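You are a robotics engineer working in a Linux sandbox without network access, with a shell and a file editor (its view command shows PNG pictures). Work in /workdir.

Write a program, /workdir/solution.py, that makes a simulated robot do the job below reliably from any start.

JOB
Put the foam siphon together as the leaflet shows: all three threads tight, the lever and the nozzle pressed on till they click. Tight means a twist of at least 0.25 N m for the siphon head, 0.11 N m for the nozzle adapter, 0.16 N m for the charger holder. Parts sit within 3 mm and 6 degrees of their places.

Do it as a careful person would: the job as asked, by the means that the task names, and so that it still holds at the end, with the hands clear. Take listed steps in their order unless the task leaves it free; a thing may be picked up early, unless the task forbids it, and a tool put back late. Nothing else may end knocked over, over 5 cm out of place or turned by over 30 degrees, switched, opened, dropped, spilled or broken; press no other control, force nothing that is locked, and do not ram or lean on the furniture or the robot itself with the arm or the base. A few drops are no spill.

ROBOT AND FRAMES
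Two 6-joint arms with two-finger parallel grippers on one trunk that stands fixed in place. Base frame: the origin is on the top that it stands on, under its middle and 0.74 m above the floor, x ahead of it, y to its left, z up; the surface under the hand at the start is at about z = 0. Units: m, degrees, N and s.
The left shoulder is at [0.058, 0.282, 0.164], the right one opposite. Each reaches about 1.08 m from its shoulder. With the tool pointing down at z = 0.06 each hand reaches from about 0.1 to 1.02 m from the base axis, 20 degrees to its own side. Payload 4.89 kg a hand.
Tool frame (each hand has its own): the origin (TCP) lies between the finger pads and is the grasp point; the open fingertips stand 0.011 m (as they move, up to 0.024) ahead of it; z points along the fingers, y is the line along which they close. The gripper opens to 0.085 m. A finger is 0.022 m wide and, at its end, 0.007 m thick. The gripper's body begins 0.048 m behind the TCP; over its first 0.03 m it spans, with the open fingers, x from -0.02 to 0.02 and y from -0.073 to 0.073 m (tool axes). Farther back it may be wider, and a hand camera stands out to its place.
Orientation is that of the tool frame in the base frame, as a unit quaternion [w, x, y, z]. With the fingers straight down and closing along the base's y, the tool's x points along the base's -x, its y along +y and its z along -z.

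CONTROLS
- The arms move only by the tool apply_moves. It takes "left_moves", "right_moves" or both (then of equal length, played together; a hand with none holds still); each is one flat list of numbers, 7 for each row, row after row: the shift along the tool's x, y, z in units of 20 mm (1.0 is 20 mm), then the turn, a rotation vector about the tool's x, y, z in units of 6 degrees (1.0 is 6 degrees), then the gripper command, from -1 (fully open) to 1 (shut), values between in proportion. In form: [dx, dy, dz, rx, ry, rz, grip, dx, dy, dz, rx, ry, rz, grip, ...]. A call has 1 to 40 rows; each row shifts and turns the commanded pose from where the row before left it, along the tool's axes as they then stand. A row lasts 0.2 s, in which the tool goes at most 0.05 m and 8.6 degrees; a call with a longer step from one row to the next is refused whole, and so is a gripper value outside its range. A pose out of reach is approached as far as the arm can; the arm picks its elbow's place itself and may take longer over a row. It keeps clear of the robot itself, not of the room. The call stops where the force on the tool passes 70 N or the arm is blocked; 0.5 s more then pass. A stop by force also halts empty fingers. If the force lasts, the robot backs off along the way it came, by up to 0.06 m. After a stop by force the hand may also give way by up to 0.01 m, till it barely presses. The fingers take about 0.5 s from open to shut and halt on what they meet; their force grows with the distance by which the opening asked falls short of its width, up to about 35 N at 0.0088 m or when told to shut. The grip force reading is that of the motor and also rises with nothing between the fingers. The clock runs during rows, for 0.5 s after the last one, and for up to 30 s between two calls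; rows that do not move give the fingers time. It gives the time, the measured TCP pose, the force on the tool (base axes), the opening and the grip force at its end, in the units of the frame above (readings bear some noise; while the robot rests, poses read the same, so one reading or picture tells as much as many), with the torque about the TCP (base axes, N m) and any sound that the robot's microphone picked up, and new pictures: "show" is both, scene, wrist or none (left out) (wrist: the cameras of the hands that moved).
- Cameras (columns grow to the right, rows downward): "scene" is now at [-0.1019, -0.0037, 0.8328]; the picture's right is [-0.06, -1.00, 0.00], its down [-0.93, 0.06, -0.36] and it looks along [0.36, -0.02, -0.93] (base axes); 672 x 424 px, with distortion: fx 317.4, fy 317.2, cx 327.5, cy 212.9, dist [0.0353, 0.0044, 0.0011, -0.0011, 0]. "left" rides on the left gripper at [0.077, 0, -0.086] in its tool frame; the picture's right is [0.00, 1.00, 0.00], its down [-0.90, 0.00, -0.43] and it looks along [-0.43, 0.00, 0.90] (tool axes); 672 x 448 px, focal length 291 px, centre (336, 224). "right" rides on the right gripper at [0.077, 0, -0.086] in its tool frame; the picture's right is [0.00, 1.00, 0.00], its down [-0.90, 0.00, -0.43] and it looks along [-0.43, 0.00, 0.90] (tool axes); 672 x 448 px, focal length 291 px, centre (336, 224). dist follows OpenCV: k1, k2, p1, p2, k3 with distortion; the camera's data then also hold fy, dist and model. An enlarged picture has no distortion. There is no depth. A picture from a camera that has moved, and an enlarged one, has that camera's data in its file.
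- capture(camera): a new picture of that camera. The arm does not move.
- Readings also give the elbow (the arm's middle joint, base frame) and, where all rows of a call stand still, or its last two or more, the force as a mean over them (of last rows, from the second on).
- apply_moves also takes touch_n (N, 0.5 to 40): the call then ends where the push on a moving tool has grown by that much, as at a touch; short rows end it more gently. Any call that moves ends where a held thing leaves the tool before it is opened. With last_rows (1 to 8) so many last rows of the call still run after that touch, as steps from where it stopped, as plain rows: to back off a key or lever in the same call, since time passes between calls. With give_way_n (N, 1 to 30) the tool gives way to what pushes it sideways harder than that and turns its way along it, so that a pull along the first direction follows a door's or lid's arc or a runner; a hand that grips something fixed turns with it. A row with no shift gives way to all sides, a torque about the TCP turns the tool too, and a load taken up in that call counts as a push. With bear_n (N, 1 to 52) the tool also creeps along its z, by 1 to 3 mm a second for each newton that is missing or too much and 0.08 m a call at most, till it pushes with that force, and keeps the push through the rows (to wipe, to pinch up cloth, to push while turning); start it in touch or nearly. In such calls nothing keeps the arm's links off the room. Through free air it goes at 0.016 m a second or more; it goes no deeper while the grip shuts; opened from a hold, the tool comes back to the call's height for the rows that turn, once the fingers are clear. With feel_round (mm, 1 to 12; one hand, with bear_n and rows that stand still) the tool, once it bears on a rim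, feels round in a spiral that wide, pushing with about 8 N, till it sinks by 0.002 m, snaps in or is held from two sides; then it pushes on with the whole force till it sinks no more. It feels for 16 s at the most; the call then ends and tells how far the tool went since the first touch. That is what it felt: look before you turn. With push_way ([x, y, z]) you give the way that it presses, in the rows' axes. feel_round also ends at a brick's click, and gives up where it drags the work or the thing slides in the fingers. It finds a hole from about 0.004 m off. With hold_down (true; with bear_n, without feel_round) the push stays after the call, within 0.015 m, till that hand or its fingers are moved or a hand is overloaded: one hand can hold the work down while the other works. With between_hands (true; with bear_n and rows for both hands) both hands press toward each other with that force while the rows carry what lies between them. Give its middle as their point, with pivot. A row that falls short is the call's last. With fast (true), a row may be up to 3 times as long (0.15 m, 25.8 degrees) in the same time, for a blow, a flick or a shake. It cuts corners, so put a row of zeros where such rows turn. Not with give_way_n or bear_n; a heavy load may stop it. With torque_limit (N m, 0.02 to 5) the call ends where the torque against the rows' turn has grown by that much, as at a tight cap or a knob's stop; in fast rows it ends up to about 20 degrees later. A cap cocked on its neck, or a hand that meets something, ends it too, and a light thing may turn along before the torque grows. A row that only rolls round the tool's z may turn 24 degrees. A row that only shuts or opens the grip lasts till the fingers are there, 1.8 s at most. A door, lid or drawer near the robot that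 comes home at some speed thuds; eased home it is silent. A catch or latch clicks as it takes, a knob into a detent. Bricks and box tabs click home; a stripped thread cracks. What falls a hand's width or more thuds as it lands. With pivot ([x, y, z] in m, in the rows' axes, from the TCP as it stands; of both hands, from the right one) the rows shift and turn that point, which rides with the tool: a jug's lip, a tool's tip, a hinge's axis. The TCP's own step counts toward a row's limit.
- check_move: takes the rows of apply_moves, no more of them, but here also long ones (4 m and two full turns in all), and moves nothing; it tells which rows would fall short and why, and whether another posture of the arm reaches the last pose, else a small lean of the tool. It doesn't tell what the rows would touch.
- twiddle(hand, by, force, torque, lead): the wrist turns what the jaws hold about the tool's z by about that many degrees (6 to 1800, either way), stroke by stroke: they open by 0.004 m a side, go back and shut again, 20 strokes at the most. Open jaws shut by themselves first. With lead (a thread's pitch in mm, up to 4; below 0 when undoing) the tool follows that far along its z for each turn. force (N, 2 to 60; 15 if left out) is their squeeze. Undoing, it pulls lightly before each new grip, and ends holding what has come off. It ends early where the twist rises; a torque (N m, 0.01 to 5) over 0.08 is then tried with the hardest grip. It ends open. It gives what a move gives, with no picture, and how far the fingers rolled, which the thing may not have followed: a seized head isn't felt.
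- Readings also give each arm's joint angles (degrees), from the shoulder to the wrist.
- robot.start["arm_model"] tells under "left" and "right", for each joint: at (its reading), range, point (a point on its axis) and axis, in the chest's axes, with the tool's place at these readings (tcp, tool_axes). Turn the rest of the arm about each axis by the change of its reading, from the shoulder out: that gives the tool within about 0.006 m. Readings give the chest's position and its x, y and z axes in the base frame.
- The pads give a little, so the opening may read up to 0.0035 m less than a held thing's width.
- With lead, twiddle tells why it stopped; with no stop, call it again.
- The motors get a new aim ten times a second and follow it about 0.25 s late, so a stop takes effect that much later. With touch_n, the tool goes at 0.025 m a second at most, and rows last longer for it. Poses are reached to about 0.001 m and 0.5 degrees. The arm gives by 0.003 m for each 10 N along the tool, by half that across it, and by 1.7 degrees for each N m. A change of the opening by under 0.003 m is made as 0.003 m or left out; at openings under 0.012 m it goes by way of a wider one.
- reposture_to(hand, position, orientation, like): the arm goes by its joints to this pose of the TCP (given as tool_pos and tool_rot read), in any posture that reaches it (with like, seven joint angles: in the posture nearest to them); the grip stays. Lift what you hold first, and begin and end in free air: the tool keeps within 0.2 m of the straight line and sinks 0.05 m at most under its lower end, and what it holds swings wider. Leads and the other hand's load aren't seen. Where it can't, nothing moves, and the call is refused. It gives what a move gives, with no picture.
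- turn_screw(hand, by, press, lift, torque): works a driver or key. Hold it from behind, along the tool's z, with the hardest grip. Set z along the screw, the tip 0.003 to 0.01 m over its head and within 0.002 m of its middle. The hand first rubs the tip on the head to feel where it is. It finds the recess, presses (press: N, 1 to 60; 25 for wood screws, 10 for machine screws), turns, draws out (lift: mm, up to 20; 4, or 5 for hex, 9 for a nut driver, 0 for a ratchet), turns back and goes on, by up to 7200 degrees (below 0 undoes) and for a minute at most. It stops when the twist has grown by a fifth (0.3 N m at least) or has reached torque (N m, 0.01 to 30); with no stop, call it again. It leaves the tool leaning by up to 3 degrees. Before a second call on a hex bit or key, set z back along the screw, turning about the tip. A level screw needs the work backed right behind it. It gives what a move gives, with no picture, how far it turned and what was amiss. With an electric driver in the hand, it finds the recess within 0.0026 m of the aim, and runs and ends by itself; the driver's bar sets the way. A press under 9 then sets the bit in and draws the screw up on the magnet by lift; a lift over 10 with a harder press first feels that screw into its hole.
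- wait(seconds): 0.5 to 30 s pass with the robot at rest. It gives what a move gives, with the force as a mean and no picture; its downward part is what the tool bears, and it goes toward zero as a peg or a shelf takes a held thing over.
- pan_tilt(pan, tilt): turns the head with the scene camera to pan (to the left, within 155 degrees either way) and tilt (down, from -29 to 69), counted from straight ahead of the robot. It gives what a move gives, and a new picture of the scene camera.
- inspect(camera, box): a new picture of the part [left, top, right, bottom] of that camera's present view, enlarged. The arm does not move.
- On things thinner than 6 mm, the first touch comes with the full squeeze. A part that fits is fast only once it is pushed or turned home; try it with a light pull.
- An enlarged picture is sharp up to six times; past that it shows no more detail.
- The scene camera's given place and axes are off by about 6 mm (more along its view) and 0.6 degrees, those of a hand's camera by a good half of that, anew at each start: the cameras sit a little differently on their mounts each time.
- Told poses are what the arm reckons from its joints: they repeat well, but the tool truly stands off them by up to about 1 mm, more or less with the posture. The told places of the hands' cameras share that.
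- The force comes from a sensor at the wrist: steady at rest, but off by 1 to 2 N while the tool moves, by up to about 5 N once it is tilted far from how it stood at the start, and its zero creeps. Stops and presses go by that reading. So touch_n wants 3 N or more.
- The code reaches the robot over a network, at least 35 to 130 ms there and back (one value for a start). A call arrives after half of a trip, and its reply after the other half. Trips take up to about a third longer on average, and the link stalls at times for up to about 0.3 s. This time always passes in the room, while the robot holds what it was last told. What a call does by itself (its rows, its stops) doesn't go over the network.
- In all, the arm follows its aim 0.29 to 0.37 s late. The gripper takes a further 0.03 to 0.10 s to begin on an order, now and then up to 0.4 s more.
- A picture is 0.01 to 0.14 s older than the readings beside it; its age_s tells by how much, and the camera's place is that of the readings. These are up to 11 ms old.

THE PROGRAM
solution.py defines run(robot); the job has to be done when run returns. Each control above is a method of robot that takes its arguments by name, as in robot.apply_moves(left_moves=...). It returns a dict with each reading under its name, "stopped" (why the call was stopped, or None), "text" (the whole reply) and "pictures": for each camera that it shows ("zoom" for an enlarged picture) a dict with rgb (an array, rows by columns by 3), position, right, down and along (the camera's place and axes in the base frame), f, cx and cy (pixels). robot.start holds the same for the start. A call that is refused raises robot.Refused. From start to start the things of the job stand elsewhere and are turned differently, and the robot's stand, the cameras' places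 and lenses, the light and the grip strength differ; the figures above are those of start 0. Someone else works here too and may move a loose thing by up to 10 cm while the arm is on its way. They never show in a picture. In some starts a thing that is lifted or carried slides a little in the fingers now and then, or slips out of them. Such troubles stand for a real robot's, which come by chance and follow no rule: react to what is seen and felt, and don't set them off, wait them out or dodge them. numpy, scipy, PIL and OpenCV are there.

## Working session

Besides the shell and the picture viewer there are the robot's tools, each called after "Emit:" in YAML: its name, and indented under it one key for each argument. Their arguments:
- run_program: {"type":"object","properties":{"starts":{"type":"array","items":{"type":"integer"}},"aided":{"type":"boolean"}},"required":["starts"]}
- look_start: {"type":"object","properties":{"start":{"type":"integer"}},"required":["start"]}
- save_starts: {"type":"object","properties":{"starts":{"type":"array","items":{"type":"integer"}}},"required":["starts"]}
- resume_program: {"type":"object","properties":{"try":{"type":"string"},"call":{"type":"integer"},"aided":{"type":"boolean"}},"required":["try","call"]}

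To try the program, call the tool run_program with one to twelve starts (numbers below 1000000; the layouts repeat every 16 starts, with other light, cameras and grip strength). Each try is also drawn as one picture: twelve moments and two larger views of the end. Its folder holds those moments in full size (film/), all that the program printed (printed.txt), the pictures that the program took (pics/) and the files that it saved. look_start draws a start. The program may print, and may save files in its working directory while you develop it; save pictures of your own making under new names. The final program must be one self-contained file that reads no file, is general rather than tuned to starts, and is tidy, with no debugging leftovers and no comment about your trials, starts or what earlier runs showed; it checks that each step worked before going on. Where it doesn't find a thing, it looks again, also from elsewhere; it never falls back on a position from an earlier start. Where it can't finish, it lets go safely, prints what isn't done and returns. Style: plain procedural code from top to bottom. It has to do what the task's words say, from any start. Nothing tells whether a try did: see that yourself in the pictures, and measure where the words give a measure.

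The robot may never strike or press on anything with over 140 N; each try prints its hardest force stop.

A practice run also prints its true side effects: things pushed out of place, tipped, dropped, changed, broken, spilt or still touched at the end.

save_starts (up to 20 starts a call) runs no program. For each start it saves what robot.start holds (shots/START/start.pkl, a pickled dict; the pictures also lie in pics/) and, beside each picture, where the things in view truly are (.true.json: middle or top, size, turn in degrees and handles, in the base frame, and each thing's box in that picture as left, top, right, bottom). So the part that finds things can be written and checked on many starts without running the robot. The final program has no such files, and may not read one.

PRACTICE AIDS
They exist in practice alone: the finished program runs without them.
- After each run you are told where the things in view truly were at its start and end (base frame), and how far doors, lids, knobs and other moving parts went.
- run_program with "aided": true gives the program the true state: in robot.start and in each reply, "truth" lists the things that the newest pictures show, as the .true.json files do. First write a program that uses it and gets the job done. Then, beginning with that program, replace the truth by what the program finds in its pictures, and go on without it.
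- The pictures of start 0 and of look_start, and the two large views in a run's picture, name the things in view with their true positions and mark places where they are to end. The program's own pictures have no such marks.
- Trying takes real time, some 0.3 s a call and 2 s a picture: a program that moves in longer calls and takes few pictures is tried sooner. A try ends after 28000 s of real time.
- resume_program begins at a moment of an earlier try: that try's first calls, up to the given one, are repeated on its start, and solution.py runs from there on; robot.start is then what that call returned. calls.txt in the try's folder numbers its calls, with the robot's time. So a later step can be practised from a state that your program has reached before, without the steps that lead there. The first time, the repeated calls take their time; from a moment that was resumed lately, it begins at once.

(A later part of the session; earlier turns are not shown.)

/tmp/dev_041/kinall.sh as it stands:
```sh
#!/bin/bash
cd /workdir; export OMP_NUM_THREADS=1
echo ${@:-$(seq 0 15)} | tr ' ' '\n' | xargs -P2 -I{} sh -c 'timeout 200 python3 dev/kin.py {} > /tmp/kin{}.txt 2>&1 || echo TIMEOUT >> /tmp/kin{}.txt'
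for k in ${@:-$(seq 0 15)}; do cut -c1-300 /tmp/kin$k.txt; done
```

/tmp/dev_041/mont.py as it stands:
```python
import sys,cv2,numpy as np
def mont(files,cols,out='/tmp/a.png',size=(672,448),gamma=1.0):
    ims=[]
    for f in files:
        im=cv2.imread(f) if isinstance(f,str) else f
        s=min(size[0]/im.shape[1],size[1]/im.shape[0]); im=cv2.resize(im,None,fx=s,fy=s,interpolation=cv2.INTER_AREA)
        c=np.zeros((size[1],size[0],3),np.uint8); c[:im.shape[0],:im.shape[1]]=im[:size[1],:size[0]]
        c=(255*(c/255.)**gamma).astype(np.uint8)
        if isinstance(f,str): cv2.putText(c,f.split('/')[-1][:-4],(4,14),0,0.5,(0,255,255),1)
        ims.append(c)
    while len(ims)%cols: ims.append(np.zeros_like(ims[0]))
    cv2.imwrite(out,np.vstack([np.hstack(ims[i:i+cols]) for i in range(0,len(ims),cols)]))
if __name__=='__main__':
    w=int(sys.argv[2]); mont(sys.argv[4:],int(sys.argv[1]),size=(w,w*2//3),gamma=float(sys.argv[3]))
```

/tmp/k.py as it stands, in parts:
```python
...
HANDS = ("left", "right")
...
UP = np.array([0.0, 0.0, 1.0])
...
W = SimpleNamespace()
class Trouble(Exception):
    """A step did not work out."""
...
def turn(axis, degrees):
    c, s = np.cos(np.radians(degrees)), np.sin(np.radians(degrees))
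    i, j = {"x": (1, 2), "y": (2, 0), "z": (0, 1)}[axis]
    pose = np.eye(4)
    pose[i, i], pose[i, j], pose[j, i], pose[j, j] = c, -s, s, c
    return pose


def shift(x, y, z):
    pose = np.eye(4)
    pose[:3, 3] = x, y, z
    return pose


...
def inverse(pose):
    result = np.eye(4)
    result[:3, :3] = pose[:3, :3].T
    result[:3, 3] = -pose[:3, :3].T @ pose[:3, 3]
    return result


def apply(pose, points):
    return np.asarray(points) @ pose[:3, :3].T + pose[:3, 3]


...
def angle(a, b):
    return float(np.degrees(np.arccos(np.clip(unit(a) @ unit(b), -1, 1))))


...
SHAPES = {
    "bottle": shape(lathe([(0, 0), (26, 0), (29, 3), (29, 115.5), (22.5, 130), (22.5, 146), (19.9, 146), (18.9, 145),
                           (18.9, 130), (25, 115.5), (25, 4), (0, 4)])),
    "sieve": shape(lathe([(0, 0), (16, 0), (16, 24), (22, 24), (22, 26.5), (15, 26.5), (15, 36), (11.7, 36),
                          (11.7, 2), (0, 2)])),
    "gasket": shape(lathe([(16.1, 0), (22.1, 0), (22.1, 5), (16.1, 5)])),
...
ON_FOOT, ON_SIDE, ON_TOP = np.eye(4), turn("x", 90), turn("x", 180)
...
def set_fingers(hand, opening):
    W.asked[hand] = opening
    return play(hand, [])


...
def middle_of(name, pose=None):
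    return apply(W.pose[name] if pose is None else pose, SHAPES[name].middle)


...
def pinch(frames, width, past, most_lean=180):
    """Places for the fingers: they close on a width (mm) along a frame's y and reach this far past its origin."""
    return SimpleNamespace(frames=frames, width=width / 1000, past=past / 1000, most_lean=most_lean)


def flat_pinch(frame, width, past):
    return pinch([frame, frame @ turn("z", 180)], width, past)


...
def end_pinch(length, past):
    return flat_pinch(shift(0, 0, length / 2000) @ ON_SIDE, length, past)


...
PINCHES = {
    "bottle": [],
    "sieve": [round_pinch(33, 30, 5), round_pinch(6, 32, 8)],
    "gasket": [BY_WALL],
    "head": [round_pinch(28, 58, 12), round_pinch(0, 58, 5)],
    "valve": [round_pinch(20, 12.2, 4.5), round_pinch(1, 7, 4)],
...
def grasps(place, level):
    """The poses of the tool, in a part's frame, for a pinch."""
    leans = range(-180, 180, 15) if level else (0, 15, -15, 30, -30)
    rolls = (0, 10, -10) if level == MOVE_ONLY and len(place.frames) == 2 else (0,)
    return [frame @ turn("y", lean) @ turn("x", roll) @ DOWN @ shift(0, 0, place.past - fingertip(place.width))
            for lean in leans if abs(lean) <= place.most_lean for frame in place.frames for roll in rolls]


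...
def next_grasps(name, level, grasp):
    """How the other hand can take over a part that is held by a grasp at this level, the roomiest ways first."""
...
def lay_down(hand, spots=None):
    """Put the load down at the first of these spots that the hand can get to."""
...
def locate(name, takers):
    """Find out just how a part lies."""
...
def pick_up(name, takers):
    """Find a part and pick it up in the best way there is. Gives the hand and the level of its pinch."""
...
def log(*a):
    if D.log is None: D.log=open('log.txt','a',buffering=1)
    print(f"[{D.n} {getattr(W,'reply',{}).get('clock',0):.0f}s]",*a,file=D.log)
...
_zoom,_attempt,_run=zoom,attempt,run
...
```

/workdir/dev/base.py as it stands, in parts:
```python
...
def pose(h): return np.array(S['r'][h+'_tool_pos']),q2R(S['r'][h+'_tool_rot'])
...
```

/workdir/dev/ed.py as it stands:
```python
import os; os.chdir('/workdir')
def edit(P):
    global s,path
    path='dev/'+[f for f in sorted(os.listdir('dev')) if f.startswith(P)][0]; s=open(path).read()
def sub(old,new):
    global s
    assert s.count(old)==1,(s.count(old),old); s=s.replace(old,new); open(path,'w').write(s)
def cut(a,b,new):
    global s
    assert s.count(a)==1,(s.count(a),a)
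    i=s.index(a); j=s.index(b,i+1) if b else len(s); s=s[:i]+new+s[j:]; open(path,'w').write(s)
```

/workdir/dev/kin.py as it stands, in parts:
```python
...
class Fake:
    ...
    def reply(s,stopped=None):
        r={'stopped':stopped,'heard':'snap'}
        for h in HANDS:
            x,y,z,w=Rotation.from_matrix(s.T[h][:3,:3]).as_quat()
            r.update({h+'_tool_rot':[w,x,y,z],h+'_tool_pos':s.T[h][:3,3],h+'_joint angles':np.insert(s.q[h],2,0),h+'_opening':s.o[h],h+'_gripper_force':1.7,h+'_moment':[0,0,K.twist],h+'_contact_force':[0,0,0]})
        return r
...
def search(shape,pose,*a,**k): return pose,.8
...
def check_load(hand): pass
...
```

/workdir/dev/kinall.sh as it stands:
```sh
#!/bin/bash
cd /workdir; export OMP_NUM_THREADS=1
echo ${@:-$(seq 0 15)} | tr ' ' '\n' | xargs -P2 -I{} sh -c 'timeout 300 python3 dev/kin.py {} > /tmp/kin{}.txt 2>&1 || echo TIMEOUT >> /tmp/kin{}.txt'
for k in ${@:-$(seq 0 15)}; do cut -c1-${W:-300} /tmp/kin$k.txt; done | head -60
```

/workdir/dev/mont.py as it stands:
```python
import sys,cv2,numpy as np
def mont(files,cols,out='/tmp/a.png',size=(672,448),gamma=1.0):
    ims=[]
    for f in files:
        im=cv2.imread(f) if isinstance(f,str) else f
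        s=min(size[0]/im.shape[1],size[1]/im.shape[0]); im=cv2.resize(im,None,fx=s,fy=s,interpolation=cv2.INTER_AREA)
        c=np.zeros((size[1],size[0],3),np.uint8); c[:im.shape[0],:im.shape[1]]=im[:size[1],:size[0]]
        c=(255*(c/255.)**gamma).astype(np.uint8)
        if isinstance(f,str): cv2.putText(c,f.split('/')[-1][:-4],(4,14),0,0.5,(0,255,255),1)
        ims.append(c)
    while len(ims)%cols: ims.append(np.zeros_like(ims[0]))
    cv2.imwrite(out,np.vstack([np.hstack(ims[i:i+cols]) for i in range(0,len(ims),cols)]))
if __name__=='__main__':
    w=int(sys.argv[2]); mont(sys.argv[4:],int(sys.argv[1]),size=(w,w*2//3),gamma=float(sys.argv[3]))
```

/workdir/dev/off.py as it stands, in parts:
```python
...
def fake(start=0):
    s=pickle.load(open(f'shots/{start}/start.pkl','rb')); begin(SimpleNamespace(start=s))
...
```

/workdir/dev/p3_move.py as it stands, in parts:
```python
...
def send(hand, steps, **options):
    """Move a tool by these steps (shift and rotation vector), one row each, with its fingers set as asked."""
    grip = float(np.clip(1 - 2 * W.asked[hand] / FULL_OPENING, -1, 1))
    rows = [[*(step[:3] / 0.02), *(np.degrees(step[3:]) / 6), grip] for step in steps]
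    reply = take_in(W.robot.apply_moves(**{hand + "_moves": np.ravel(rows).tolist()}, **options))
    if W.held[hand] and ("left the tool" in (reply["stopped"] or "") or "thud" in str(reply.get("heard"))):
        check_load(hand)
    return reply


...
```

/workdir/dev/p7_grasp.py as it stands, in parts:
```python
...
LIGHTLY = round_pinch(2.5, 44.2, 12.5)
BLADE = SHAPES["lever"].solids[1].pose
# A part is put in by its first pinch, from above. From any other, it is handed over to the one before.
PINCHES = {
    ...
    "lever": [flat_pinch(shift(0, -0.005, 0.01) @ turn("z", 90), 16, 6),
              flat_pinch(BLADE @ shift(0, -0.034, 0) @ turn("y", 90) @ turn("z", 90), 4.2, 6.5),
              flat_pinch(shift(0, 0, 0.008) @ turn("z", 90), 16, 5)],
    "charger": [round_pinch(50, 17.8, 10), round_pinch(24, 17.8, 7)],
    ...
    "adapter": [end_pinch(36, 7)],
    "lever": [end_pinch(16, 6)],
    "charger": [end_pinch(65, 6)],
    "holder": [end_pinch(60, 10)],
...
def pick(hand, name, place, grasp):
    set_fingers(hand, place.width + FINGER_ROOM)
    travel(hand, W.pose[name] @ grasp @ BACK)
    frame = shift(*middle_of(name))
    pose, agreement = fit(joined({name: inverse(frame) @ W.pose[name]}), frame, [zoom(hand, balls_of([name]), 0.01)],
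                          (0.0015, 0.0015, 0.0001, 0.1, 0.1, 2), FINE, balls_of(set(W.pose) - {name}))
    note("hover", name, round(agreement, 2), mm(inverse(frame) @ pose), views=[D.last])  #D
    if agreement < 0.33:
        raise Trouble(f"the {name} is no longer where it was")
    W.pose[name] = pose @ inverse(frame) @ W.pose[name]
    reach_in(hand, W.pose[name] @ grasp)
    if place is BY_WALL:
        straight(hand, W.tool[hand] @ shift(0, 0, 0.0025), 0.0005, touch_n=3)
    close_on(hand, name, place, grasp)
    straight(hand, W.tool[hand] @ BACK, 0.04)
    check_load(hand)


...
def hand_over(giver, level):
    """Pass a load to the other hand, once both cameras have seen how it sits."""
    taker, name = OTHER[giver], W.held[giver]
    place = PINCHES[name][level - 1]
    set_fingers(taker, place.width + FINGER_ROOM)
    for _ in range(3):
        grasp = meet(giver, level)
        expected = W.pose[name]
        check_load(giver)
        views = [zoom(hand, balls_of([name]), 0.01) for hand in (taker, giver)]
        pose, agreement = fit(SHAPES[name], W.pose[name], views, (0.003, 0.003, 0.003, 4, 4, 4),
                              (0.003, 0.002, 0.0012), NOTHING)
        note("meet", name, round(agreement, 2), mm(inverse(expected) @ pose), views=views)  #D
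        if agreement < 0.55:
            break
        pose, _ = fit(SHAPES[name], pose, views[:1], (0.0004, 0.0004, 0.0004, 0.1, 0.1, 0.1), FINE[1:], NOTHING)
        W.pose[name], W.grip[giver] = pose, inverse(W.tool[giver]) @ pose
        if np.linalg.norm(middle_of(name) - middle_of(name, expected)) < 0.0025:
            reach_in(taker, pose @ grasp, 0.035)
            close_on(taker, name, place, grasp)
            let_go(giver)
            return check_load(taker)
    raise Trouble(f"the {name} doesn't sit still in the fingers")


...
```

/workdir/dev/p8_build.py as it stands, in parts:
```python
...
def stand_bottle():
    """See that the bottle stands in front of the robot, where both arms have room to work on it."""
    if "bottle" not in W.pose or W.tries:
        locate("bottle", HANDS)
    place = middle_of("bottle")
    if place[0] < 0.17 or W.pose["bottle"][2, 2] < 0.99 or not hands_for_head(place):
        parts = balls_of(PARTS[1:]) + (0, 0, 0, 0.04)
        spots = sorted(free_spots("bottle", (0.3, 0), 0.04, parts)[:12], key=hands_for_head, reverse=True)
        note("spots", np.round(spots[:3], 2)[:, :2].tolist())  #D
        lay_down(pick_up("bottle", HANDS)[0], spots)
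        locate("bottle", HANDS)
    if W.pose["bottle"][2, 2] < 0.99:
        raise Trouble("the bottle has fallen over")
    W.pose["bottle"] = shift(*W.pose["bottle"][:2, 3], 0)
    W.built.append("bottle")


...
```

View /tmp/a.png

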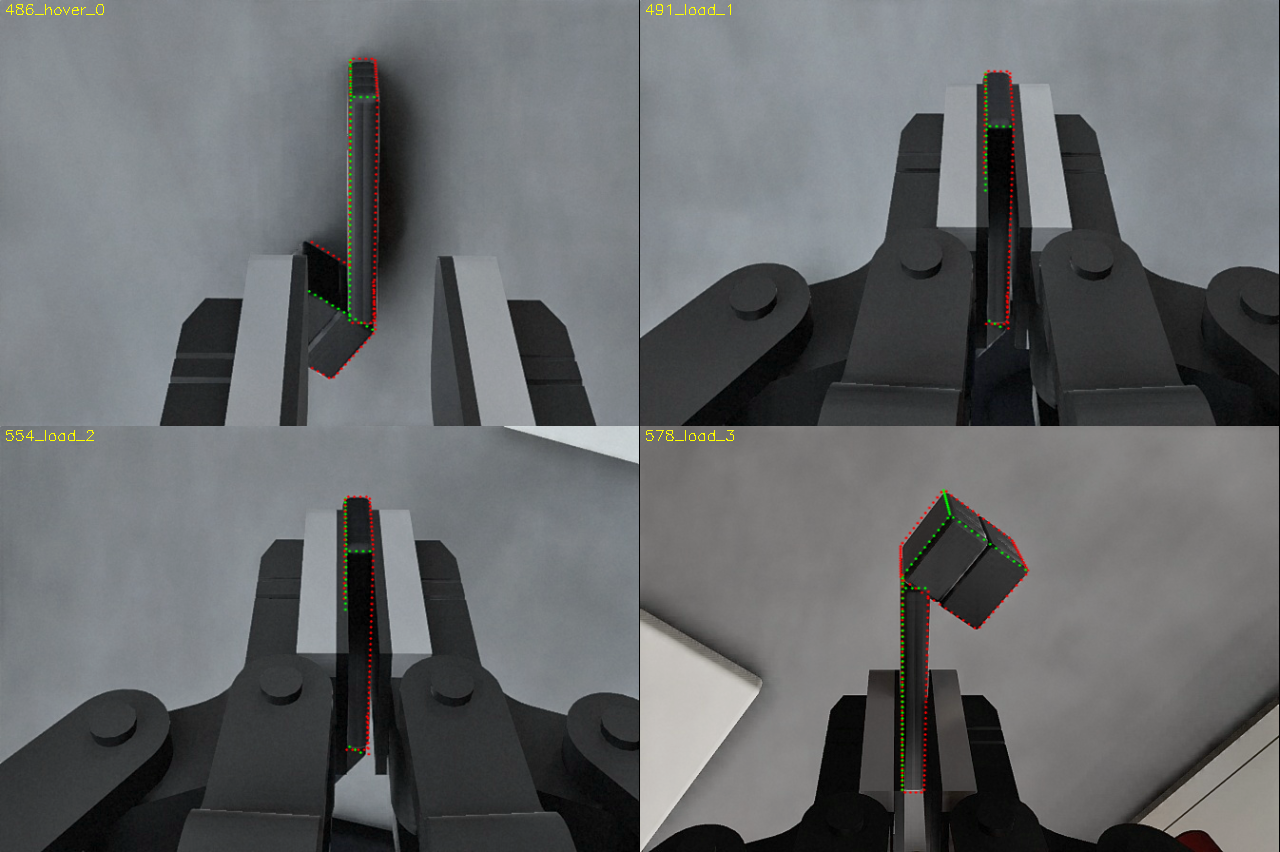

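```bash
cd /workdir && export OMP_NUM_THREADS=1; cat > /tmp/a.py <<'E'
exec(open('/workdir/dev/off.py').read())
fake(11)
n,t,w=pickle.load(open('runs/062_start43/state_lever.pkl','rb')); vars(W).update(w)
P=PINCHES['lever']
print([round(apply(inverse(g),(0,0,.008))[0]*1000) for g in grasps(P[1],0)[:2]])
# level 2 grasps from each rest: hub side for the taker
for i,rest in enumerate(SHAPES['lever'].rests):
    for g in grasps(P[2],2):
        tool=rest@g
        if angle(tool[:3,2],-UP)<=48 and abs(tool[2,1])<.2:
            ng=next_grasps('lever',2,g)
            print(i,'lean',round(angle(tool[:3,2],-UP)),'blade x',round(apply(inverse(g),SHAPES['lever'].middle)[0]*1000),[tuple((apply(inverse(o),(0,0,.008))[[0,2]]*1000).round().astype(int).tolist()) for o in ng[:8]])
E
python3 /tmp/a.py; cat dev/rests.py | cut -c1-200; sed -n 1,40p dev/mc2.py | cut -c1-220
```

```text
[-36, 36]
2 lean 36 blade x -18 []
2 lean 36 blade x 18 []
2 lean 21 blade x 19 [(31, 36), (31, 36), (-31, 36), (-31, 36), (26, 44), (26, 44), (-26, 44), (-26, 44)]
2 lean 6 blade x 19 [(-35, 28), (35, 28), (-35, 28), (35, 28), (31, 36), (31, 36), (-31, 36), (-31, 36)]
2 lean 9 blade x 18 [(36, 18), (-36, 18), (-36, 18), (36, 18), (35, 28), (-35, 28), (35, 28), (-35, 28)]
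2 lean 24 blade x 15 [(36, 18), (-36, 18), (-36, 18), (36, 18), (35, 28), (-35, 28), (35, 28), (-35, 28)]
2 lean 39 blade x 11 [(36, 18), (-36, 18), (-36, 18), (36, 18), (35, 28), (-35, 28), (35, 28), (-35, 28)]
2 lean 39 blade x -11 [(36, 18), (-36, 18), (-36, 18), (36, 18), (35, 28), (-35, 28), (35, 28), (-35, 28)]
2 lean 24 blade x -15 [(36, 18), (-36, 18), (-36, 18), (36, 18), (35, 28), (-35, 28), (35, 28), (-35, 28)]
2 lean 9 blade x -18 [(36, 18), (-36, 18), (-36, 18), (36, 18), (35, 28), (-35, 28), (35, 28), (-35, 28)]
2 lean 6 blade x -19 [(-35, 28), (35, 28), (-35, 28), (35, 28), (31, 36), (31, 36), (-31, 36), (-31, 36)]
2 lean 21 blade x -19 [(31, 36), (31, 36), (-31, 36), (-31, 36), (26, 44), (26, 44), (-26, 44), (-26, 44)]
3 lean 41 blade x 15 []
3 lean 26 blade x 18 [(31, 36), (31, 36), (-31, 36), (-31, 36), (26, 44), (26, 44), (-26, 44), (-26, 44)]
3 lean 11 blade x 19 [(35, 28), (-35, 28), (35, 28), (-35, 28), (31, 36), (31, 36), (-31, 36), (-31, 36)]
3 lean 4 blade x 19 [(36, 18), (-36, 18), (-36, 18), (36, 18), (35, 28), (-35, 28), (35, 28), (-35, 28)]
3 lean 34 blade x -16 [(36, 18), (-36, 18), (-36, 18), (36, 18), (35, 28), (-35, 9), (-35, 28), (35, 9)]
3 lean 19 blade x 18 [(36, 18), (-36, 18), (-36, 18), (36, 18), (35, 28), (-35, 9), (-35, 28), (35, 9)]
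3 lean 19 blade x -18 [(36, 18), (-36, 18), (-36, 18), (36, 18), (35, 28), (-35, 9), (-35, 28), (35, 9)]
3 lean 34 blade x 16 [(36, 18), (-36, 18), (-36, 18), (36, 18), (35, 28), (-35, 9), (-35, 28), (35, 9)]
3 lean 4 blade x -19 [(36, 18), (-36, 18), (-36, 18), (36, 18), (35, 28), (-35, 28), (35, 28), (-35, 28)]
3 lean 11 blade x -19 [(35, 28), (-35, 28), (35, 28), (-35, 28), (31, 36), (31, 36), (-31, 36), (-31, 36)]
3 lean 26 blade x -18 [(31, 36), (31, 36), (-31, 36), (-31, 36), (26, 44), (26, 44), (-26, 44), (-26, 44)]
3 lean 41 blade x -15 []
exec(open('/workdir/dev/off.py').read())
import pickle,sys,collections
def note(*a,**k): pass
n,tr,w=pickle.load(open('/workdir/runs/054_start32/state_sieve.pkl','rb')); vars(W).update(w)
W.q={h:PARKED.copy() for h in HANDS}; W.tries=0; W.blocked=[]
base={k:W.pose[k] for k in ('leaflet','black rack','bottle')}
for name in sys.argv[1:] or PARTS[1:]:
    for lv,p in list(enumerate(PINCHES[name]))[1:]:
        c=collections.Counter()
        for lean in range(-180,180,15):
            g=p.frames[0]@turn('y',lean)@DOWN@shift(0,0,p.past-fingertip(p.width)); c[lean]=len(next_grasps(name,lv,g))
        print(name,'level',lv,{k:v for k,v in c.items() if v})
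    for r,rest in enumerate(SHAPES[name].rests):
        out=[]
        for yaw in (0,60,150,200,290):
            W.pose=dict(base); W.pose[name]=set_down(name,shift(.3,-.2,0)@turn('z',yaw)@rest@shift(*-SHAPES[name].middle))
            way=next(ways_to_pick(name,HANDS),None); out.append(None if way is None else way[1])
        print('   rest',r,out)
exec(open('/workdir/dev/d1.py').read())
O=sum((pickle.load(open(f'/tmp/mc{i}.pkl','rb')) for i in (1,2)),[]); prep(0); n=0; ok=0
F=[(i,o) for i,o in enumerate(O) if o[4] is None][int(sys.argv[1])::int(sys.argv[2])]
for i,(k,name,W.pose,W.built,w,hit) in F:
    t=time.time(); res=[]
    for rep in range(2):
        w=next(ways_to_drag(name),None)
        if w is None: res.append(f'NONE ways{len(ways_out(name))}'); break
        h,tool,o,way=w; W.pose[name]=set_down(name,shift(*way)@W.pose[name]); p=next(ways_to_pick(name,HANDS),None)
        res.append((round(angle(tool[:3,2],-UP)),round(o*1e3),round(np.linalg.norm(way)*1e3),None if p is None else p[1]))
        if p: ok+=1; break
    n+=1
    if not(w and p) or 'V' in os.environ: print(i,k,name,res,round(time.time()-t))
print(ok,n)
```

```bash
cd /workdir && python3 - <<'E'
import re,glob,numpy as np,collections
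d=collections.defaultdict(list)
for f in glob.glob('runs/05[0-8]_*/log.txt')+glob.glob('runs/062*/log.txt'):
    for l in open(f):
        m=re.search(r'\] meet (\w+) ([\d.]+)',l)
        if m: d['meet',m[1]].append(float(m[2]))
        m=re.search(r'\] siphon (\d) ([\d.]+)',l)
        if m: d['siphon',m[1]].append(float(m[2]))
        m=re.search(r'\] seat (\w+) \[([\d.]+) +([\d.]+)',l)
        if m: d['seat',m[1]].append(max(float(m[2]),float(m[3])))
        m=re.search(r'\] close (\w+) ([\d.]+) \[(.*?)\] yaw.*T@(\d+)\[(.*?)\]',l)
        if m:
            e=np.linalg.norm(np.array(m[3].split(),float)-np.array(m[5].split(),float))
            d['close' if e<4 else 'wrong',m[1]].append(float(m[2]))
for k in sorted(d): print(k,len(d[k]),sorted(d[k],reverse=k[0]=='wrong')[:7],'med',np.median(d[k]).round(2))
E
sed -n 50,159p dev/p6_find.py
```

```text
('close', 'adapter') 31 [0.58, 0.59, 0.6, 0.63, 0.65, 0.65, 0.68] med 0.75
('close', 'bottle') 60 [0.6, 0.63, 0.69, 0.71, 0.72, 0.72, 0.72] med 0.79
('close', 'charger') 19 [0.6, 0.66, 0.69, 0.71, 0.74, 0.75, 0.75] med 0.77
('close', 'gasket') 50 [0.66, 0.68, 0.69, 0.7, 0.73, 0.74, 0.74] med 0.81
('close', 'head') 31 [0.5, 0.52, 0.54, 0.54, 0.54, 0.55, 0.55] med 0.68
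('close', 'holder') 17 [0.67, 0.68, 0.69, 0.7, 0.7, 0.7, 0.71] med 0.74
('close', 'lever') 34 [0.61, 0.65, 0.66, 0.68, 0.68, 0.68, 0.69] med 0.72
('close', 'nozzle') 18 [0.76, 0.77, 0.78, 0.79, 0.83, 0.84, 0.85] med 0.86
('close', 'sieve') 37 [0.56, 0.56, 0.58, 0.59, 0.61, 0.62, 0.62] med 0.68
('close', 'valve') 20 [0.74, 0.79, 0.79, 0.8, 0.8, 0.81, 0.81] med 0.83
('meet', 'adapter') 25 [0.83, 0.83, 0.83, 0.84, 0.84, 0.85, 0.86] med 0.89
('meet', 'charger') 5 [0.83, 0.83, 0.85, 0.89, 0.9] med 0.85
('meet', 'head') 2 [0.63, 0.65] med 0.64
('meet', 'holder') 25 [0.51, 0.62, 0.72, 0.73, 0.73, 0.74, 0.74] med 0.78
('meet', 'lever') 32 [0.38, 0.43, 0.7, 0.79, 0.8, 0.8, 0.8] med 0.88
('meet', 'nozzle') 23 [0.66, 0.81, 0.85, 0.85, 0.87, 0.87, 0.88] med 0.92
('meet', 'sieve') 5 [0.77, 0.78, 0.8, 0.8, 0.81] med 0.8
('meet', 'valve') 6 [0.82, 0.86, 0.88, 0.9, 0.92, 0.92] med 0.89
('seat', 'adapter') 46 [0.45, 0.46, 0.5, 0.5, 0.51, 0.52, 0.52] med 0.57
('seat', 'charger') 22 [0.5, 0.53, 0.54, 0.56, 0.57, 0.57, 0.57] med 0.59
('seat', 'gasket') 32 [0.5, 0.52, 0.52, 0.52, 0.56, 0.56, 0.58] med 0.63
('seat', 'head') 50 [0.37, 0.41, 0.42, 0.44, 0.44, 0.44, 0.44] med 0.51
('seat', 'holder') 44 [0.39, 0.4, 0.41, 0.43, 0.43, 0.43, 0.43] med 0.5
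('seat', 'lever') 43 [0.38, 0.39, 0.4, 0.4, 0.42, 0.42, 0.43] med 0.51
('seat', 'nozzle') 44 [0.35, 0.56, 0.59, 0.62, 0.67, 0.67, 0.68] med 0.76
('seat', 'sieve') 30 [0.37, 0.4, 0.43, 0.45, 0.45, 0.46, 0.46] med 0.52
('seat', 'valve') 26 [0.44, 0.46, 0.46, 0.46, 0.47, 0.48, 0.49] med 0.55
('siphon', '1') 375 [0.0, 0.08, 0.38, 0.41, 0.41, 0.42, 0.43] med 0.61
('siphon', '2') 574 [0.04, 0.04, 0.05, 0.05, 0.06, 0.08, 0.09] med 0.53
('wrong', 'adapter') 105 [0.44, 0.39, 0.38, 0.32, 0.32, 0.32, 0.31] med 0.21
('wrong', 'bottle') 10 [0.48, 0.46, 0.31, 0.26, 0.26, 0.16, 0.11] med 0.21
('wrong', 'charger') 10 [0.27, 0.21, 0.02, 0.02, 0.0, 0.0, 0.0] med 0.0
('wrong', 'gasket') 17 [0.85, 0.71, 0.57, 0.29, 0.14, 0.04, 0.0] med 0.0
('wrong', 'head') 92 [0.41, 0.34, 0.32, 0.32, 0.32, 0.31, 0.3] med 0.22
('wrong', 'holder') 22 [0.32, 0.25, 0.22, 0.22, 0.18, 0.18, 0.18] med 0.16
('wrong', 'lever') 12 [0.28, 0.26, 0.2, 0.18, 0.18, 0.17, 0.17] med 0.17
('wrong', 'nozzle') 6 [0.4, 0.35, 0.0, 0.0, 0.0, 0.0] med 0.0
('wrong', 'sieve') 18 [0.35, 0.34, 0.33, 0.31, 0.28, 0.22, 0.21] med 0.16
('wrong', 'valve') 8 [0.15, 0.0, 0.0, 0.0, 0.0, 0.0, 0.0] med 0.0
        for pose in candidates(name, views, SHAPES[name].rests[:3 if name == "lever" else 1])[:1]:
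            W.pose[name] = settled(name, pose) if name in SEATS else on_table(pose)
            if name == "blue rack":
                W.pose["soda gun"] = shift(*pose[:3, 3]) @ turn("z", -90)


def zoom(hand, balls, margin):
    """An enlarged view of these balls and a margin round them."""
    lens = W.lens[hand]
    local = apply(inverse(W.tool[hand] @ W.mount[hand]), balls[:, :3])
    pixels = (lens["cx"], lens["cy"]) + lens["f"] * local[:, :2] / local[:, 2:]
    widths = lens["f"] * (balls[:, 3:] + margin) / local[:, 2:]
    frame = np.array(lens["rgb"].shape[1::-1])
    low, high = np.clip((pixels - widths).min(0), 0, frame), np.clip((pixels + widths).max(0), 0, frame)
    half = frame * np.clip(((high - low) / frame).max(), 1 / 6, 1) / 2
    middle = np.clip((low + high) / 2, half, frame - half)
    return look(hand, (*(middle - half), *(middle + half)))


def by_effort(hand, poses):
    """The poses that an arm reaches, the nearest to its posture first."""
    postures = [(joints_for(hand, pose), pose) for pose in poses]
    efforts = [(np.abs(q - W.q[hand]) @ JOINT_WEIGHTS, pose) for q, pose in postures if q is not None]
    return [pose for _, pose in sorted(efforts, key=lambda item: item[0])]


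def view_from(hand, target, tilts, earlier=()):
    """Bring a camera to where it sees the target's balls freely, and from another side than before.

    It takes a poorer or a farther view where there is no room for a good one. Tells whether it found any.
    """
    point, balls, load = target[:, :3].mean(0), obstacles(hand), load_of(hand)
    blockers = balls[(cdist(balls[:, :3], target[:, :3]) - target[:, 3]).min(1) > 0.001]
    frames = [shift(*point) @ turn("z", yaw) @ turn("x", roll) @ turn("y", -tilt) @ DOWN
              for yaw in range(0, 360, 20) for roll in (0, 25, -25) for tilt in tilts]

    def is_fit(pose, most_hidden, least_apart):
        eye = (pose @ W.mount[hand])[:3, 3]
        return (all(angle(eye - point, camera_of(view)[:3, 3] - point) >= least_apart for view in earlier)
                and behind_balls(blockers, target[:, :3], eye).mean() < most_hidden
                and room(hand, pose, W.opening[hand], balls, load) > 0.015)

    for distance, *demands in ((0.175, 0.02, 45), (0.175, 0.25, 27), (0.23, 0.25, 27), (0.175, 0.5, 18),
                               (0.29, 0.25, 27), (0.29, 0.5, 18), (0.175, 1.1, 18)):
        aim = apply(W.mount[hand], distance * unit(np.array([0, -0.16, 1])))
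        poses = by_effort(hand, [frame @ shift(*-aim) for frame in frames])
        fitting = (pose for pose in poses if is_fit(pose, *demands))
        if any(reached(hand, pose) for pose in itertools.islice(fitting, 0, 12, 4)):
            return True
    return False


FINE = (0.002, 0.0012, 0.0007, 0.0004, 0.0003)
NOTHING = np.zeros((0, 4))


def mouth_merit(pose, views):
    """How well the views bear out the holder's mouth where this pose has it: as a dark bore in a lighter rim."""
    ring, merit = np.array([[turn("z", spin)[:3, 0] for spin in range(0, 360, 15)]]), 0
    for view in views:
        if angle(camera_of(view)[:3, 3] - pose[:3, 3], -pose[:3, 2]) < 80:
            bore, rim = (np.median(sample(view.rgb, project(view, apply(pose, r * ring)))) + 5 for r in (0.008, 0.0132))
            merit += 0.3 * np.clip(np.log(rim / bore) - 0.8, -0.5, 0.5)
    return merit


def best_pose(name, views):
    """The pose near the expected one that matches close views of a part best, and how well it does."""
    shape, blockers = SHAPES[name], balls_of(set(W.pose) - {name})

    def fitted(guess):
        pose, agreement = fit(shape, guess, views, (0.003, 0.003, 0.003, 8, 8, 8), (0.003, *FINE[:3]), blockers)
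        return pose, agreement * min(1, tint_share(name, pose, views) / 0.4)

    guesses = [W.pose[name], search(shape, W.pose[name], views, grid(0.002, 0.008, 0.008, 0.008), 0.002, blockers)[0]]
    if middle_of(name)[2] < 0.1:
        guesses += [pose for pose, _ in poses_at(name, middle_of(name), views, shape.rests, 0.01)]
    best = max(map(fitted, guesses), key=lambda result: result[1])
    if name != "holder":
        return best
    other_way_round = fitted(best[0] @ shift(*2 * shape.middle) @ ON_TOP)
    return max(best, other_way_round, key=lambda result: result[1] + mouth_merit(result[0], views))


def seen_closely(hand, name):
    """Measure a part from two sides, where it is thought to be. Tells whether it is there."""
    views = []
    while len(views) < 2:
        if not view_from(hand, balls_of([name]), (0, 15, 30), views):
            return False
        views.append(zoom(hand, balls_of([name]), 0.02))
    pose, agreement = best_pose(name, views)
    found = agreement > (0.45 if middle_of(name)[2] < 0.1 else 0.55)
    if found:
        W.pose[name] = settled(name, pose)
    note("close", name, round(agreement, 2), views=views)  #D
    return found


def hunt(name):
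    """Look over the whole table for a lost thing, from ever more places. Gives the poses that it may have."""
    views, tried = [], []
    last_seen = W.pose[name][1, 3] if name in W.pose else 0
    hands = sorted(HANDS, key=lambda hand: SIDE[hand] * last_seen)
    for places, hand in itertools.product((LOOKOUTS, MORE_LOOKOUTS), hands):
        views += [look(hand) for _ in lookouts(hand, places)]
        for pose in candidates(name, views, SHAPES[name].rests)[:2 if len(views) <= len(LOOKOUTS) else 4]:
            if all(np.linalg.norm(middle_of(name, pose) - place) > 0.005 for place in tried):
                tried.append(middle_of(name, pose))
                yield hand, pose
```

```bash
cd /workdir && python3 - <<'E'
exec(open('dev/ed.py').read())
edit('p7')
sub('''    if agreement < 0.33:
''','''    if agreement < 0.33 - 0.04 * min(W.tries, 5):
''')
sub('''        if agreement < 0.55:
''','''        if agreement < 0.55 - 0.02 * min(W.tries, 5):
''')
sub('''BLADE = SHAPES["lever"].solids[1].pose
''','''# The lever is taken by its blade with the hub on the camera's side, where the fingers don't hide it.
BLADE = SHAPES["lever"].solids[1].pose @ shift(0, -0.034, 0) @ turn("y", 90) @ turn("z", -90)
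''')
sub('''              flat_pinch(BLADE @ shift(0, -0.034, 0) @ turn("y", 90) @ turn("z", 90), 4.2, 6.5),
''','''              pinch([BLADE], 4.2, 6.5),
''')
sub('''    "lever": [end_pinch(16, 6)],
''','''    "lever": [end_pinch(16, 6), flat_pinch(BLADE, 4.2, 6.5)],
''')
edit('p3')
sub('''or "thud" in str(reply.get("heard"))):
        check_load(hand)
''','''or "thud" in str(reply.get("heard"))):
        set_fingers(hand, W.asked[hand])
        check_load(hand)
''')
edit('p8')
sub('''        lay_down(pick_up("bottle", HANDS)[0], spots)
        locate("bottle", HANDS)
    if W.pose["bottle"][2, 2] < 0.99:
        raise Trouble("the bottle has fallen over")
''','''        lay_down(pick_up("bottle", HANDS)[0], spots)
        place = middle_of("bottle")
        locate("bottle", HANDS)
    if W.pose["bottle"][2, 2] < 0.99 or np.linalg.norm(middle_of("bottle") - place) > 0.02:
        raise Trouble("the bottle doesn't stand where it was put")
''')
E
grep -n "BLADE" dev/p*.py; export OMP_NUM_THREADS=1; python3 /tmp/a.py | head -8; python3 dev/rests.py lever; W=200 dev/kinall.sh | grep -E '!!|TIMEOUT|Error|EXC|lever'
```

```text
dev/p7_grasp.py:27:BLADE = SHAPES["lever"].solids[1].pose @ shift(0, -0.034, 0) @ turn("y", 90) @ turn("z", -90)
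dev/p7_grasp.py:37:              pinch([BLADE], 4.2, 6.5),
dev/p7_grasp.py:48:    "lever": [end_pinch(16, 6), flat_pinch(BLADE, 4.2, 6.5)],
[36, 35]
2 lean 36 blade x -18 []
2 lean 36 blade x 18 []
2 lean 21 blade x 19 [(31, 36), (-31, 36), (26, 44), (-26, 44), (18, 50), (-18, 50)]
2 lean 6 blade x 19 [(-35, 28), (35, 28), (31, 36), (-31, 36), (26, 44), (-26, 44), (18, 50), (-18, 50)]
2 lean 9 blade x 18 [(-36, 18), (36, 18), (35, 28), (-35, 28), (31, 36), (-31, 36), (26, 44), (-26, 44)]
2 lean 24 blade x 15 [(-36, 18), (36, 18), (35, 28), (-35, 28), (31, 36), (-31, 36), (26, 44), (-26, 44)]
2 lean 39 blade x 11 [(-36, 18), (36, 18), (35, 28), (-35, 28), (31, 36), (-31, 36), (26, 44), (-26, 44)]
lever level 1 {-180: 8, 0: 8, 15: 10, 30: 10, 45: 10, 60: 8, 75: 8, 90: 6, 105: 8, 120: 8, 135: 10, 150: 10, 165: 10}
lever level 2 {-45: 9, -30: 11, -15: 13, 0: 15, 15: 14, 30: 9, 45: 10, 60: 10, 75: 10, 90: 12, 105: 13, 120: 13, 135: 13, 150: 11, 165: 9}
   rest 0 [1, 1, 1, 1, 1]
   rest 1 [1, 1, 1, 1, 1]
   rest 2 [2, 2, 2, 2, 2]
   rest 3 [0, 0, 0, 0, 0]
  lever 4s sim143: way right -1 0 16; laid lever [ 0.36 -0.28  0.  ]; way left 1 0 4; plan right 0 True
  lever 3s sim155: way left -1 61 16; laid lever [0.42 0.32 0.  ]; way right 1 0 4; plan left 0 True
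  lever 2s sim105: way right -1 0 16; laid lever [0.22 0.04 0.  ]; way right 1 0 4; plan left 0 True
```

```bash
cd /workdir && python3 - <<'E'
exec(open('dev/ed.py').read())
edit('p7')
sub('''              pinch([BLADE], 4.2, 6.5),
''','''              pinch([BLADE, BLADE @ ON_TOP], 4.2, 6.5, most_lean=90),
''')
E
export OMP_NUM_THREADS=1; python3 /tmp/a.py | head -8; python3 dev/rests.py lever; V=1 W=200 dev/kinall.sh >/dev/null; cat /tmp/kin{0..15}.txt | grep -E '!!|TIMEOUT|Error|EXC|lever' | cut -c1-200
```

```text
[36, 36]
2 lean 36 blade x -18 []
2 lean 36 blade x 18 []
2 lean 21 blade x 19 [(31, 36), (31, 36), (26, 44), (26, 44), (18, 50), (18, 50)]
2 lean 6 blade x 19 [(35, 28), (35, 28), (31, 36), (31, 36), (26, 44), (26, 44), (18, 50), (18, 50)]
2 lean 9 blade x 18 [(36, 18), (36, 18), (35, 28), (35, 28), (31, 36), (31, 36), (26, 44), (26, 44)]
2 lean 24 blade x 15 [(36, 18), (36, 18), (35, 28), (35, 28), (31, 36), (31, 36), (26, 44), (26, 44)]
2 lean 39 blade x 11 [(36, 18), (36, 18), (35, 28), (35, 28), (31, 36), (31, 36), (26, 44), (26, 44)]
lever level 1 {-180: 8, 0: 8, 15: 10, 30: 10, 45: 10, 60: 8, 75: 8, 90: 6, 105: 8, 120: 8, 135: 10, 150: 10, 165: 10}
lever level 2 {-45: 10, -30: 12, -15: 14, 0: 16, 15: 14, 30: 8, 45: 10, 60: 10, 75: 10, 90: 12, 105: 14, 120: 14, 135: 14, 150: 12, 165: 10}
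   rest 0 [1, 1, 1, 1, 1]
   rest 1 [1, 1, 1, 1, 1]
   rest 2 [2, 2, 2, 2, 2]
   rest 3 [0, 0, 0, 0, 0]
  lever 3s sim96: way right 1 0 4; plan left 0 True
  lever 2s sim106: way left 2 6 16; plan left 0 True
  lever 2s sim96: way right 1 0 4; plan left 0 True
  lever 2s sim103: way right 1 30 4; plan left 0 True
  lever 2s sim86: way left 1 0 4; plan right 0 True
  lever 2s sim97: way left 1 0 4; plan right 0 True
  lever 2s sim88: way right 1 0 4; plan left 0 True
  lever 2s sim95: way right 1 0 4; plan left 0 True
  lever 2s sim104: way left 1 0 4; plan right 0 True
  lever 2s sim101: way right 1 0 4; plan left 0 True
  lever 2s sim85: way right 1 0 4; plan left 0 False
  lever 3s sim143: way right -1 0 16; laid lever [ 0.36 -0.28  0.  ]; way left 1 0 4; plan right 0 True
  lever 3s sim155: way left -1 61 16; laid lever [0.42 0.32 0.  ]; way right 1 0 4; plan left 0 True
  lever 1s sim85: way right 1 0 4; plan left 0 True
  lever 2s sim101: way left 1 0 4; plan right 0 True
  lever 3s sim113: way right -1 0 16; laid lever [0.22 0.04 0.  ]; way right 1 0 4; plan left 0 True
```

```bash
cd /workdir; ls runs/061_start43/pics | sed -n 1,6p; for s in 43 67; do echo $s; grep -E "inspect|capture" runs/061_start$s/calls.txt | awk '{n++; if($2>560&&$2<900) printf "%d:%s:%d%s ",n,$1,$2,($4=="capture"?"c":"")}'; echo; done; cat dev/mont.py | head -20
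```

```text
000_left.json
000_left.png
000_right.json
000_right.png
000_scene.json
000_scene.png
43
65:266:574 66:268:580 67:271:590 68:280:617c 69:282:621c 70:284:623c 71:286:627c 72:288:629c 73:290:632c 74:292:640 75:294:642 76:296:647 77:298:653 78:303:674c 79:305:677c 80:307:680c 81:309:684c 82:311:686c 83:313:689c 84:315:695 85:317:698 86:319:703 87:321:709 88:323:714 89:325:717 90:330:738c 91:332:741c 92:334:745c 93:336:749c 94:338:757 95:340:763 96:345:784c 97:347:788c 98:349:791c 99:351:795c 100:353:803 101:355:806 102:358:815 103:363:821 104:368:837 105:369:837 106:370:837 107:373:847 108:374:848 109:375:848 110:381:856 111:383:862 112:386:867 113:389:870 114:394:879 115:396:882 116:397:883 
67
68:264:585c 69:266:589c 70:268:591c 71:270:595c 72:272:597c 73:274:600c 74:276:605 75:278:607 76:284:632 77:294:663c 78:296:667c 79:298:670c 80:300:673c 81:302:676c 82:304:679c 83:306:684 84:308:687 85:313:711 86:318:717 87:323:733 88:324:733 89:325:733 90:331:741 91:333:751 92:336:757 93:339:761 94:344:769 95:346:773 96:347:773 97:355:787 98:357:790 99:364:809 100:366:812 101:369:822 102:374:828 103:380:849 104:381:849 105:382:850 106:388:858 107:391:866 108:394:876 109:397:880 110:402:889 111:404:892 112:405:893 
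import sys,cv2,numpy as np
def mont(files,cols,out='/tmp/a.png',size=(672,448),gamma=1.0):
    ims=[]
    for f in files:
        im=cv2.imread(f) if isinstance(f,str) else f
        s=min(size[0]/im.shape[1],size[1]/im.shape[0]); im=cv2.resize(im,None,fx=s,fy=s,interpolation=cv2.INTER_AREA)
        c=np.zeros((size[1],size[0],3),np.uint8); c[:im.shape[0],:im.shape[1]]=im[:size[1],:size[0]]
        c=(255*(c/255.)**gamma).astype(np.uint8)
        if isinstance(f,str): cv2.putText(c,f.split('/')[-1][:-4],(4,14),0,0.5,(0,255,255),1)
        ims.append(c)
    while len(ims)%cols: ims.append(np.zeros_like(ims[0]))
    cv2.imwrite(out,np.vstack([np.hstack(ims[i:i+cols]) for i in range(0,len(ims),cols)]))
if __name__=='__main__':
    w=int(sys.argv[2]); mont(sys.argv[4:],int(sys.argv[1]),size=(w,w*2//3),gamma=float(sys.argv[3]))
```

```bash
cd /workdir && cd runs/061_start43/pics; ls *.png | sed -n 66,72p; F=$(ls *.png | sed -n '68,70p;77,80p;87,92p;97,98p;103,106p'); python3 ../../../dev/mont.py 5 256 0.9 $F
```

```text
295_zoom.png
297_zoom.png
303_zoom.png
305_zoom.png
309_zoom.png
319_left.png
321_left.png
```

View /tmp/a.png

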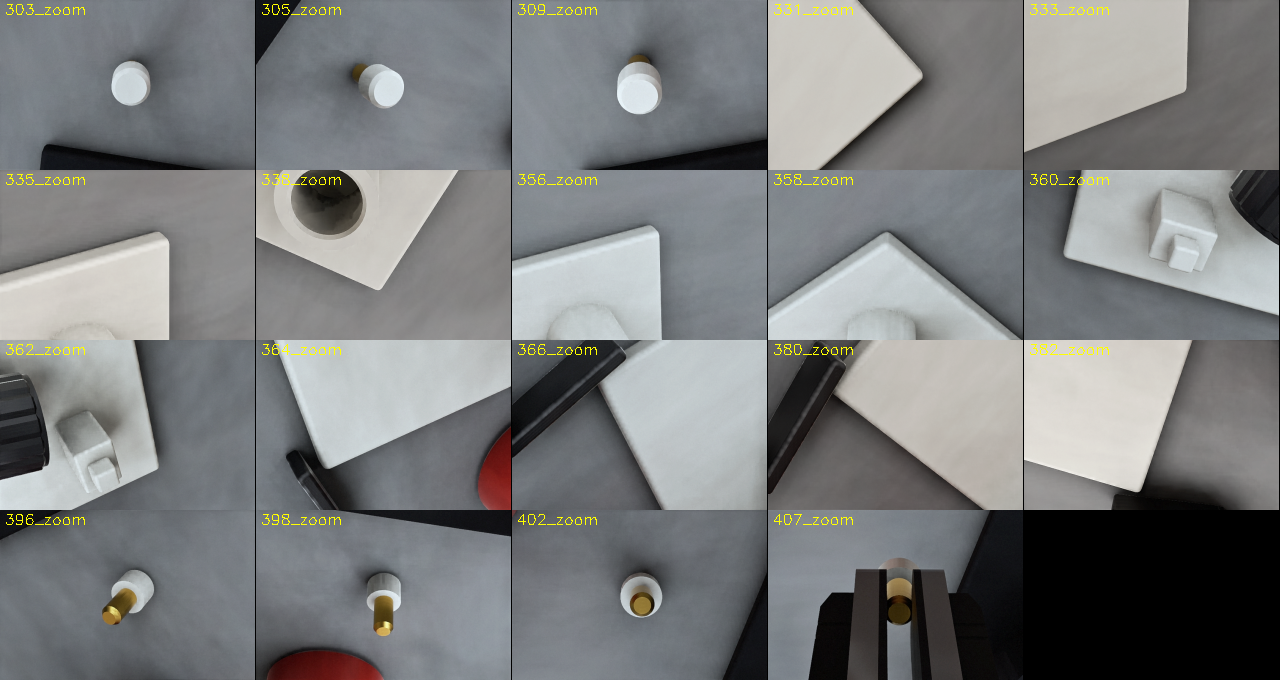

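```bash
cd /workdir && grep -c "hover valve" runs/0[456]*/log.txt | awk -F: '{s+=$2} END{print s" valve hovers"}'; grep -B3 -A3 "fingers closed to" runs/04[4-9]*/log.txt runs/0[56]*/log.txt | grep -E "hover|closed|way " | cut -c6-170; sed -n 308,316p runs/061_start43/calls.txt; python3 - <<'E'
import json,numpy as np
for s,cs in ((43,(309,402)),):
    for c in cs:
        j=json.load(open(f'/workdir/runs/061_start{s}/pics/{c}_zoom.json')); print({k:np.round(v,3).tolist() for k,v in j.items() if k in('position','along','cx','cy','f')})
        p=np.array(j['position']); d=np.array(j['along'])+np.array(j['right'])*(336-j['cx'])/j['f']+np.array(j['down'])*(224-j['cy'])/j['f']; print(p+d*(0.012-p[2])/d[2])
E
cd runs/061_start67/pics; ls *.png | sed -n '62,100p' | tr '\n' ' ' | sed 's/.png//g'
```

```text
67 valve hovers
044_start1/log.txt:[172 350s] TROUBLE add_part the fingers closed to 0.048 m on the gasket
044_start1/log.txt-[180 380s] TROUBLE add_part no way to take hold of the gasket
044_start2/log.txt-[279 591s] way left 1 46 21
044_start2/log.txt-[282 596s] hover adapter 0.64 [-1.5 -0.9 -0.1 -0.   0.   0.4] [ 88.4 -35.3  12.1] yaw169 tilt90 T@282[ 88 -35  11] yaw-100 tilt90
044_start2/log.txt:[285 602s] TROUBLE add_part the fingers closed to 0.000 m on the adapter
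044_start2/log.txt-[294 636s] TROUBLE add_part no way to take hold of the adapter
054_start35/log.txt-[252 536s] way right -1 45 12
054_start35/log.txt-[258 564s] hover valve 0.64 [ 0.1  1.2  0.1  0.   0.  -0. ] [202.2 397.   20. ] yaw-0 tilt0 valve:-
054_start35/log.txt:[263 573s] TROUBLE add_part the fingers closed to 0.000 m on the valve
054_start35/log.txt-[282 620s] way right -1 9 12
054_start45/log.txt-[275 572s] way right 0 0 12
054_start45/log.txt-[278 581s] hover valve 0.54 [ 0.2  1.3  0.1  0.   0.  -0. ] [108.4 249.3  12. ] yaw0 tilt0 valve:-
054_start45/log.txt:[283 589s] TROUBLE add_part the fingers closed to 0.000 m on the valve
056_start32/log.txt-[216 521s] way left 0 47 30
056_start32/log.txt-[222 544s] hover sieve 0.58 [ 0.2 -0.1  0.   0.  -0.1 -0.1] [180.9 -99.5  20.7] yaw119 tilt76 T@222[ 181 -100   20] yaw178 tilt75
056_start32/log.txt:[227 552s] TROUBLE add_part the fingers closed to 0.000 m on the sieve
056_start32/log.txt-[246 598s] way left -1 10 32
058_start48/log.txt-[1089 2487s] way right 1 10 16
058_start48/log.txt-[1092 2492s] hover nozzle 0.81 [-0.3  0.4  0.1 -0.  -0.  -0.1] [ 182.1 -120.5    8. ] yaw-179 tilt90 T@1092[ 182 -120    8] yaw1 tilt90
058_start48/log.txt:[1097 2501s] TROUBLE add_part the fingers closed to 0.000 m on the nozzle
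058_start48/log.txt-[1115 2544s] way right 1 0 16
058_start52/log.txt-[932 2044s] way right 1 45 16
058_start52/log.txt-[935 2050s] hover nozzle 0.84 [-0.1 -0.2  0.1 -0.   0.  -0.1] [106.1   4.3   8. ] yaw-5 tilt90 T@935[105   4   8] yaw-5 tilt90
058_start52/log.txt:[940 2059s] TROUBLE add_part the fingers closed to 0.000 m on the nozzle
058_start52/log.txt-[959 2102s] way left -1 30 16
058_start54/log.txt-[671 1512s] way left -1 56 65
058_start54/log.txt-[674 1519s] hover charger 0.68 [ 0.9 -0.6 -0.1  0.  -0.  -0. ] [100.6 -37.1   9.5] yaw-78 tilt94 T@674[100 -37   9] yaw102 tilt92
058_start54/log.txt:[679 1527s] TROUBLE add_part the fingers closed to 0.000 m on the charger
058_start57/log.txt-[114 269s] way left -1 31 32
058_start57/log.txt-[120 297s] hover sieve 0.54 [-1.3 -0.2  0.1  0.1 -0.1  0.6] [426.3 202.2  19.9] yaw141 tilt76 T@120[426 202  20] yaw-38 tilt75
058_start57/log.txt:[125 305s] TROUBLE add_part the fingers closed to 0.039 m on the sieve
058_start57/log.txt-[167 419s] way left -1 31 32
058_start57/log.txt-[173 446s] hover sieve 0.53 [ 0.5 -1.6  0.1  0.1 -0.   0.2] [427.3 202.5  19.9] yaw147 tilt76 T@173[429 202  20] yaw-35 tilt75
058_start57/log.txt:[178 454s] TROUBLE add_part the fingers closed to 0.039 m on the sieve
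058_start57/log.txt-[222 567s] way left -1 47 32
058_start57/log.txt-[228 591s] hover sieve 0.48 [-1.2 -1.1  0.3  0.1 -0.  -2.5] [429.3 202.   19.9] yaw153 tilt76 T@228[430 202  20] yaw-31 tilt75
058_start57/log.txt:[233 600s] TROUBLE add_part the fingers closed to 0.039 m on the sieve
058_start57/log.txt-[276 712s] way left -1 61 32
058_start57/log.txt-[281 734s] hover sieve 0.57 [-0.5  1.2  0.1  0.1 -0.  -0.9] [435.2 202.2  19.9] yaw156 tilt76 T@281[435 202  20] yaw-27 tilt75
058_start57/log.txt:[286 742s] TROUBLE add_part the fingers closed to 0.043 m on the sieve
308 683.9 s apply_moves
309 684.0 s capture
310 686.4 s apply_moves
311 686.5 s capture
312 689.3 s apply_moves
313 689.4 s capture
314 695.6 s apply_moves
315 695.6 s inspect
316 698.5 s apply_moves
{'position': [0.316, 0.002, 0.187], 'along': [0.092, 0.42, -0.903], 'f': 1736.6, 'cx': 288.2, 'cy': 256.9}
[0.32803749 0.08096159 0.012     ]
{'position': [0.247, 0.065, 0.204], 'along': [0.175, 0.071, -0.982], 'f': 1736.6, 'cx': 300.2, 'cy': 268.8}
[0.27466205 0.08081553 0.012     ]
233_zoom 234_zoom 242_zoom 245_zoom 274_zoom 276_zoom 284_zoom 286_zoom 293_zoom 304_left 306_left 308_left 310_left 312_left 314_left 316_zoom 318_zoom 325_zoom 336_left 338_left 340_left 342_left 344_left 346_left 348_zoom 351_zoom 356_zoom 361_zoom 367_zoom 368_zoom 369_zoom 375_zoom 377_zoom 380_zoom 383_zoom 389_zoom 391_zoom 392_zoom 400_zoom 
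```

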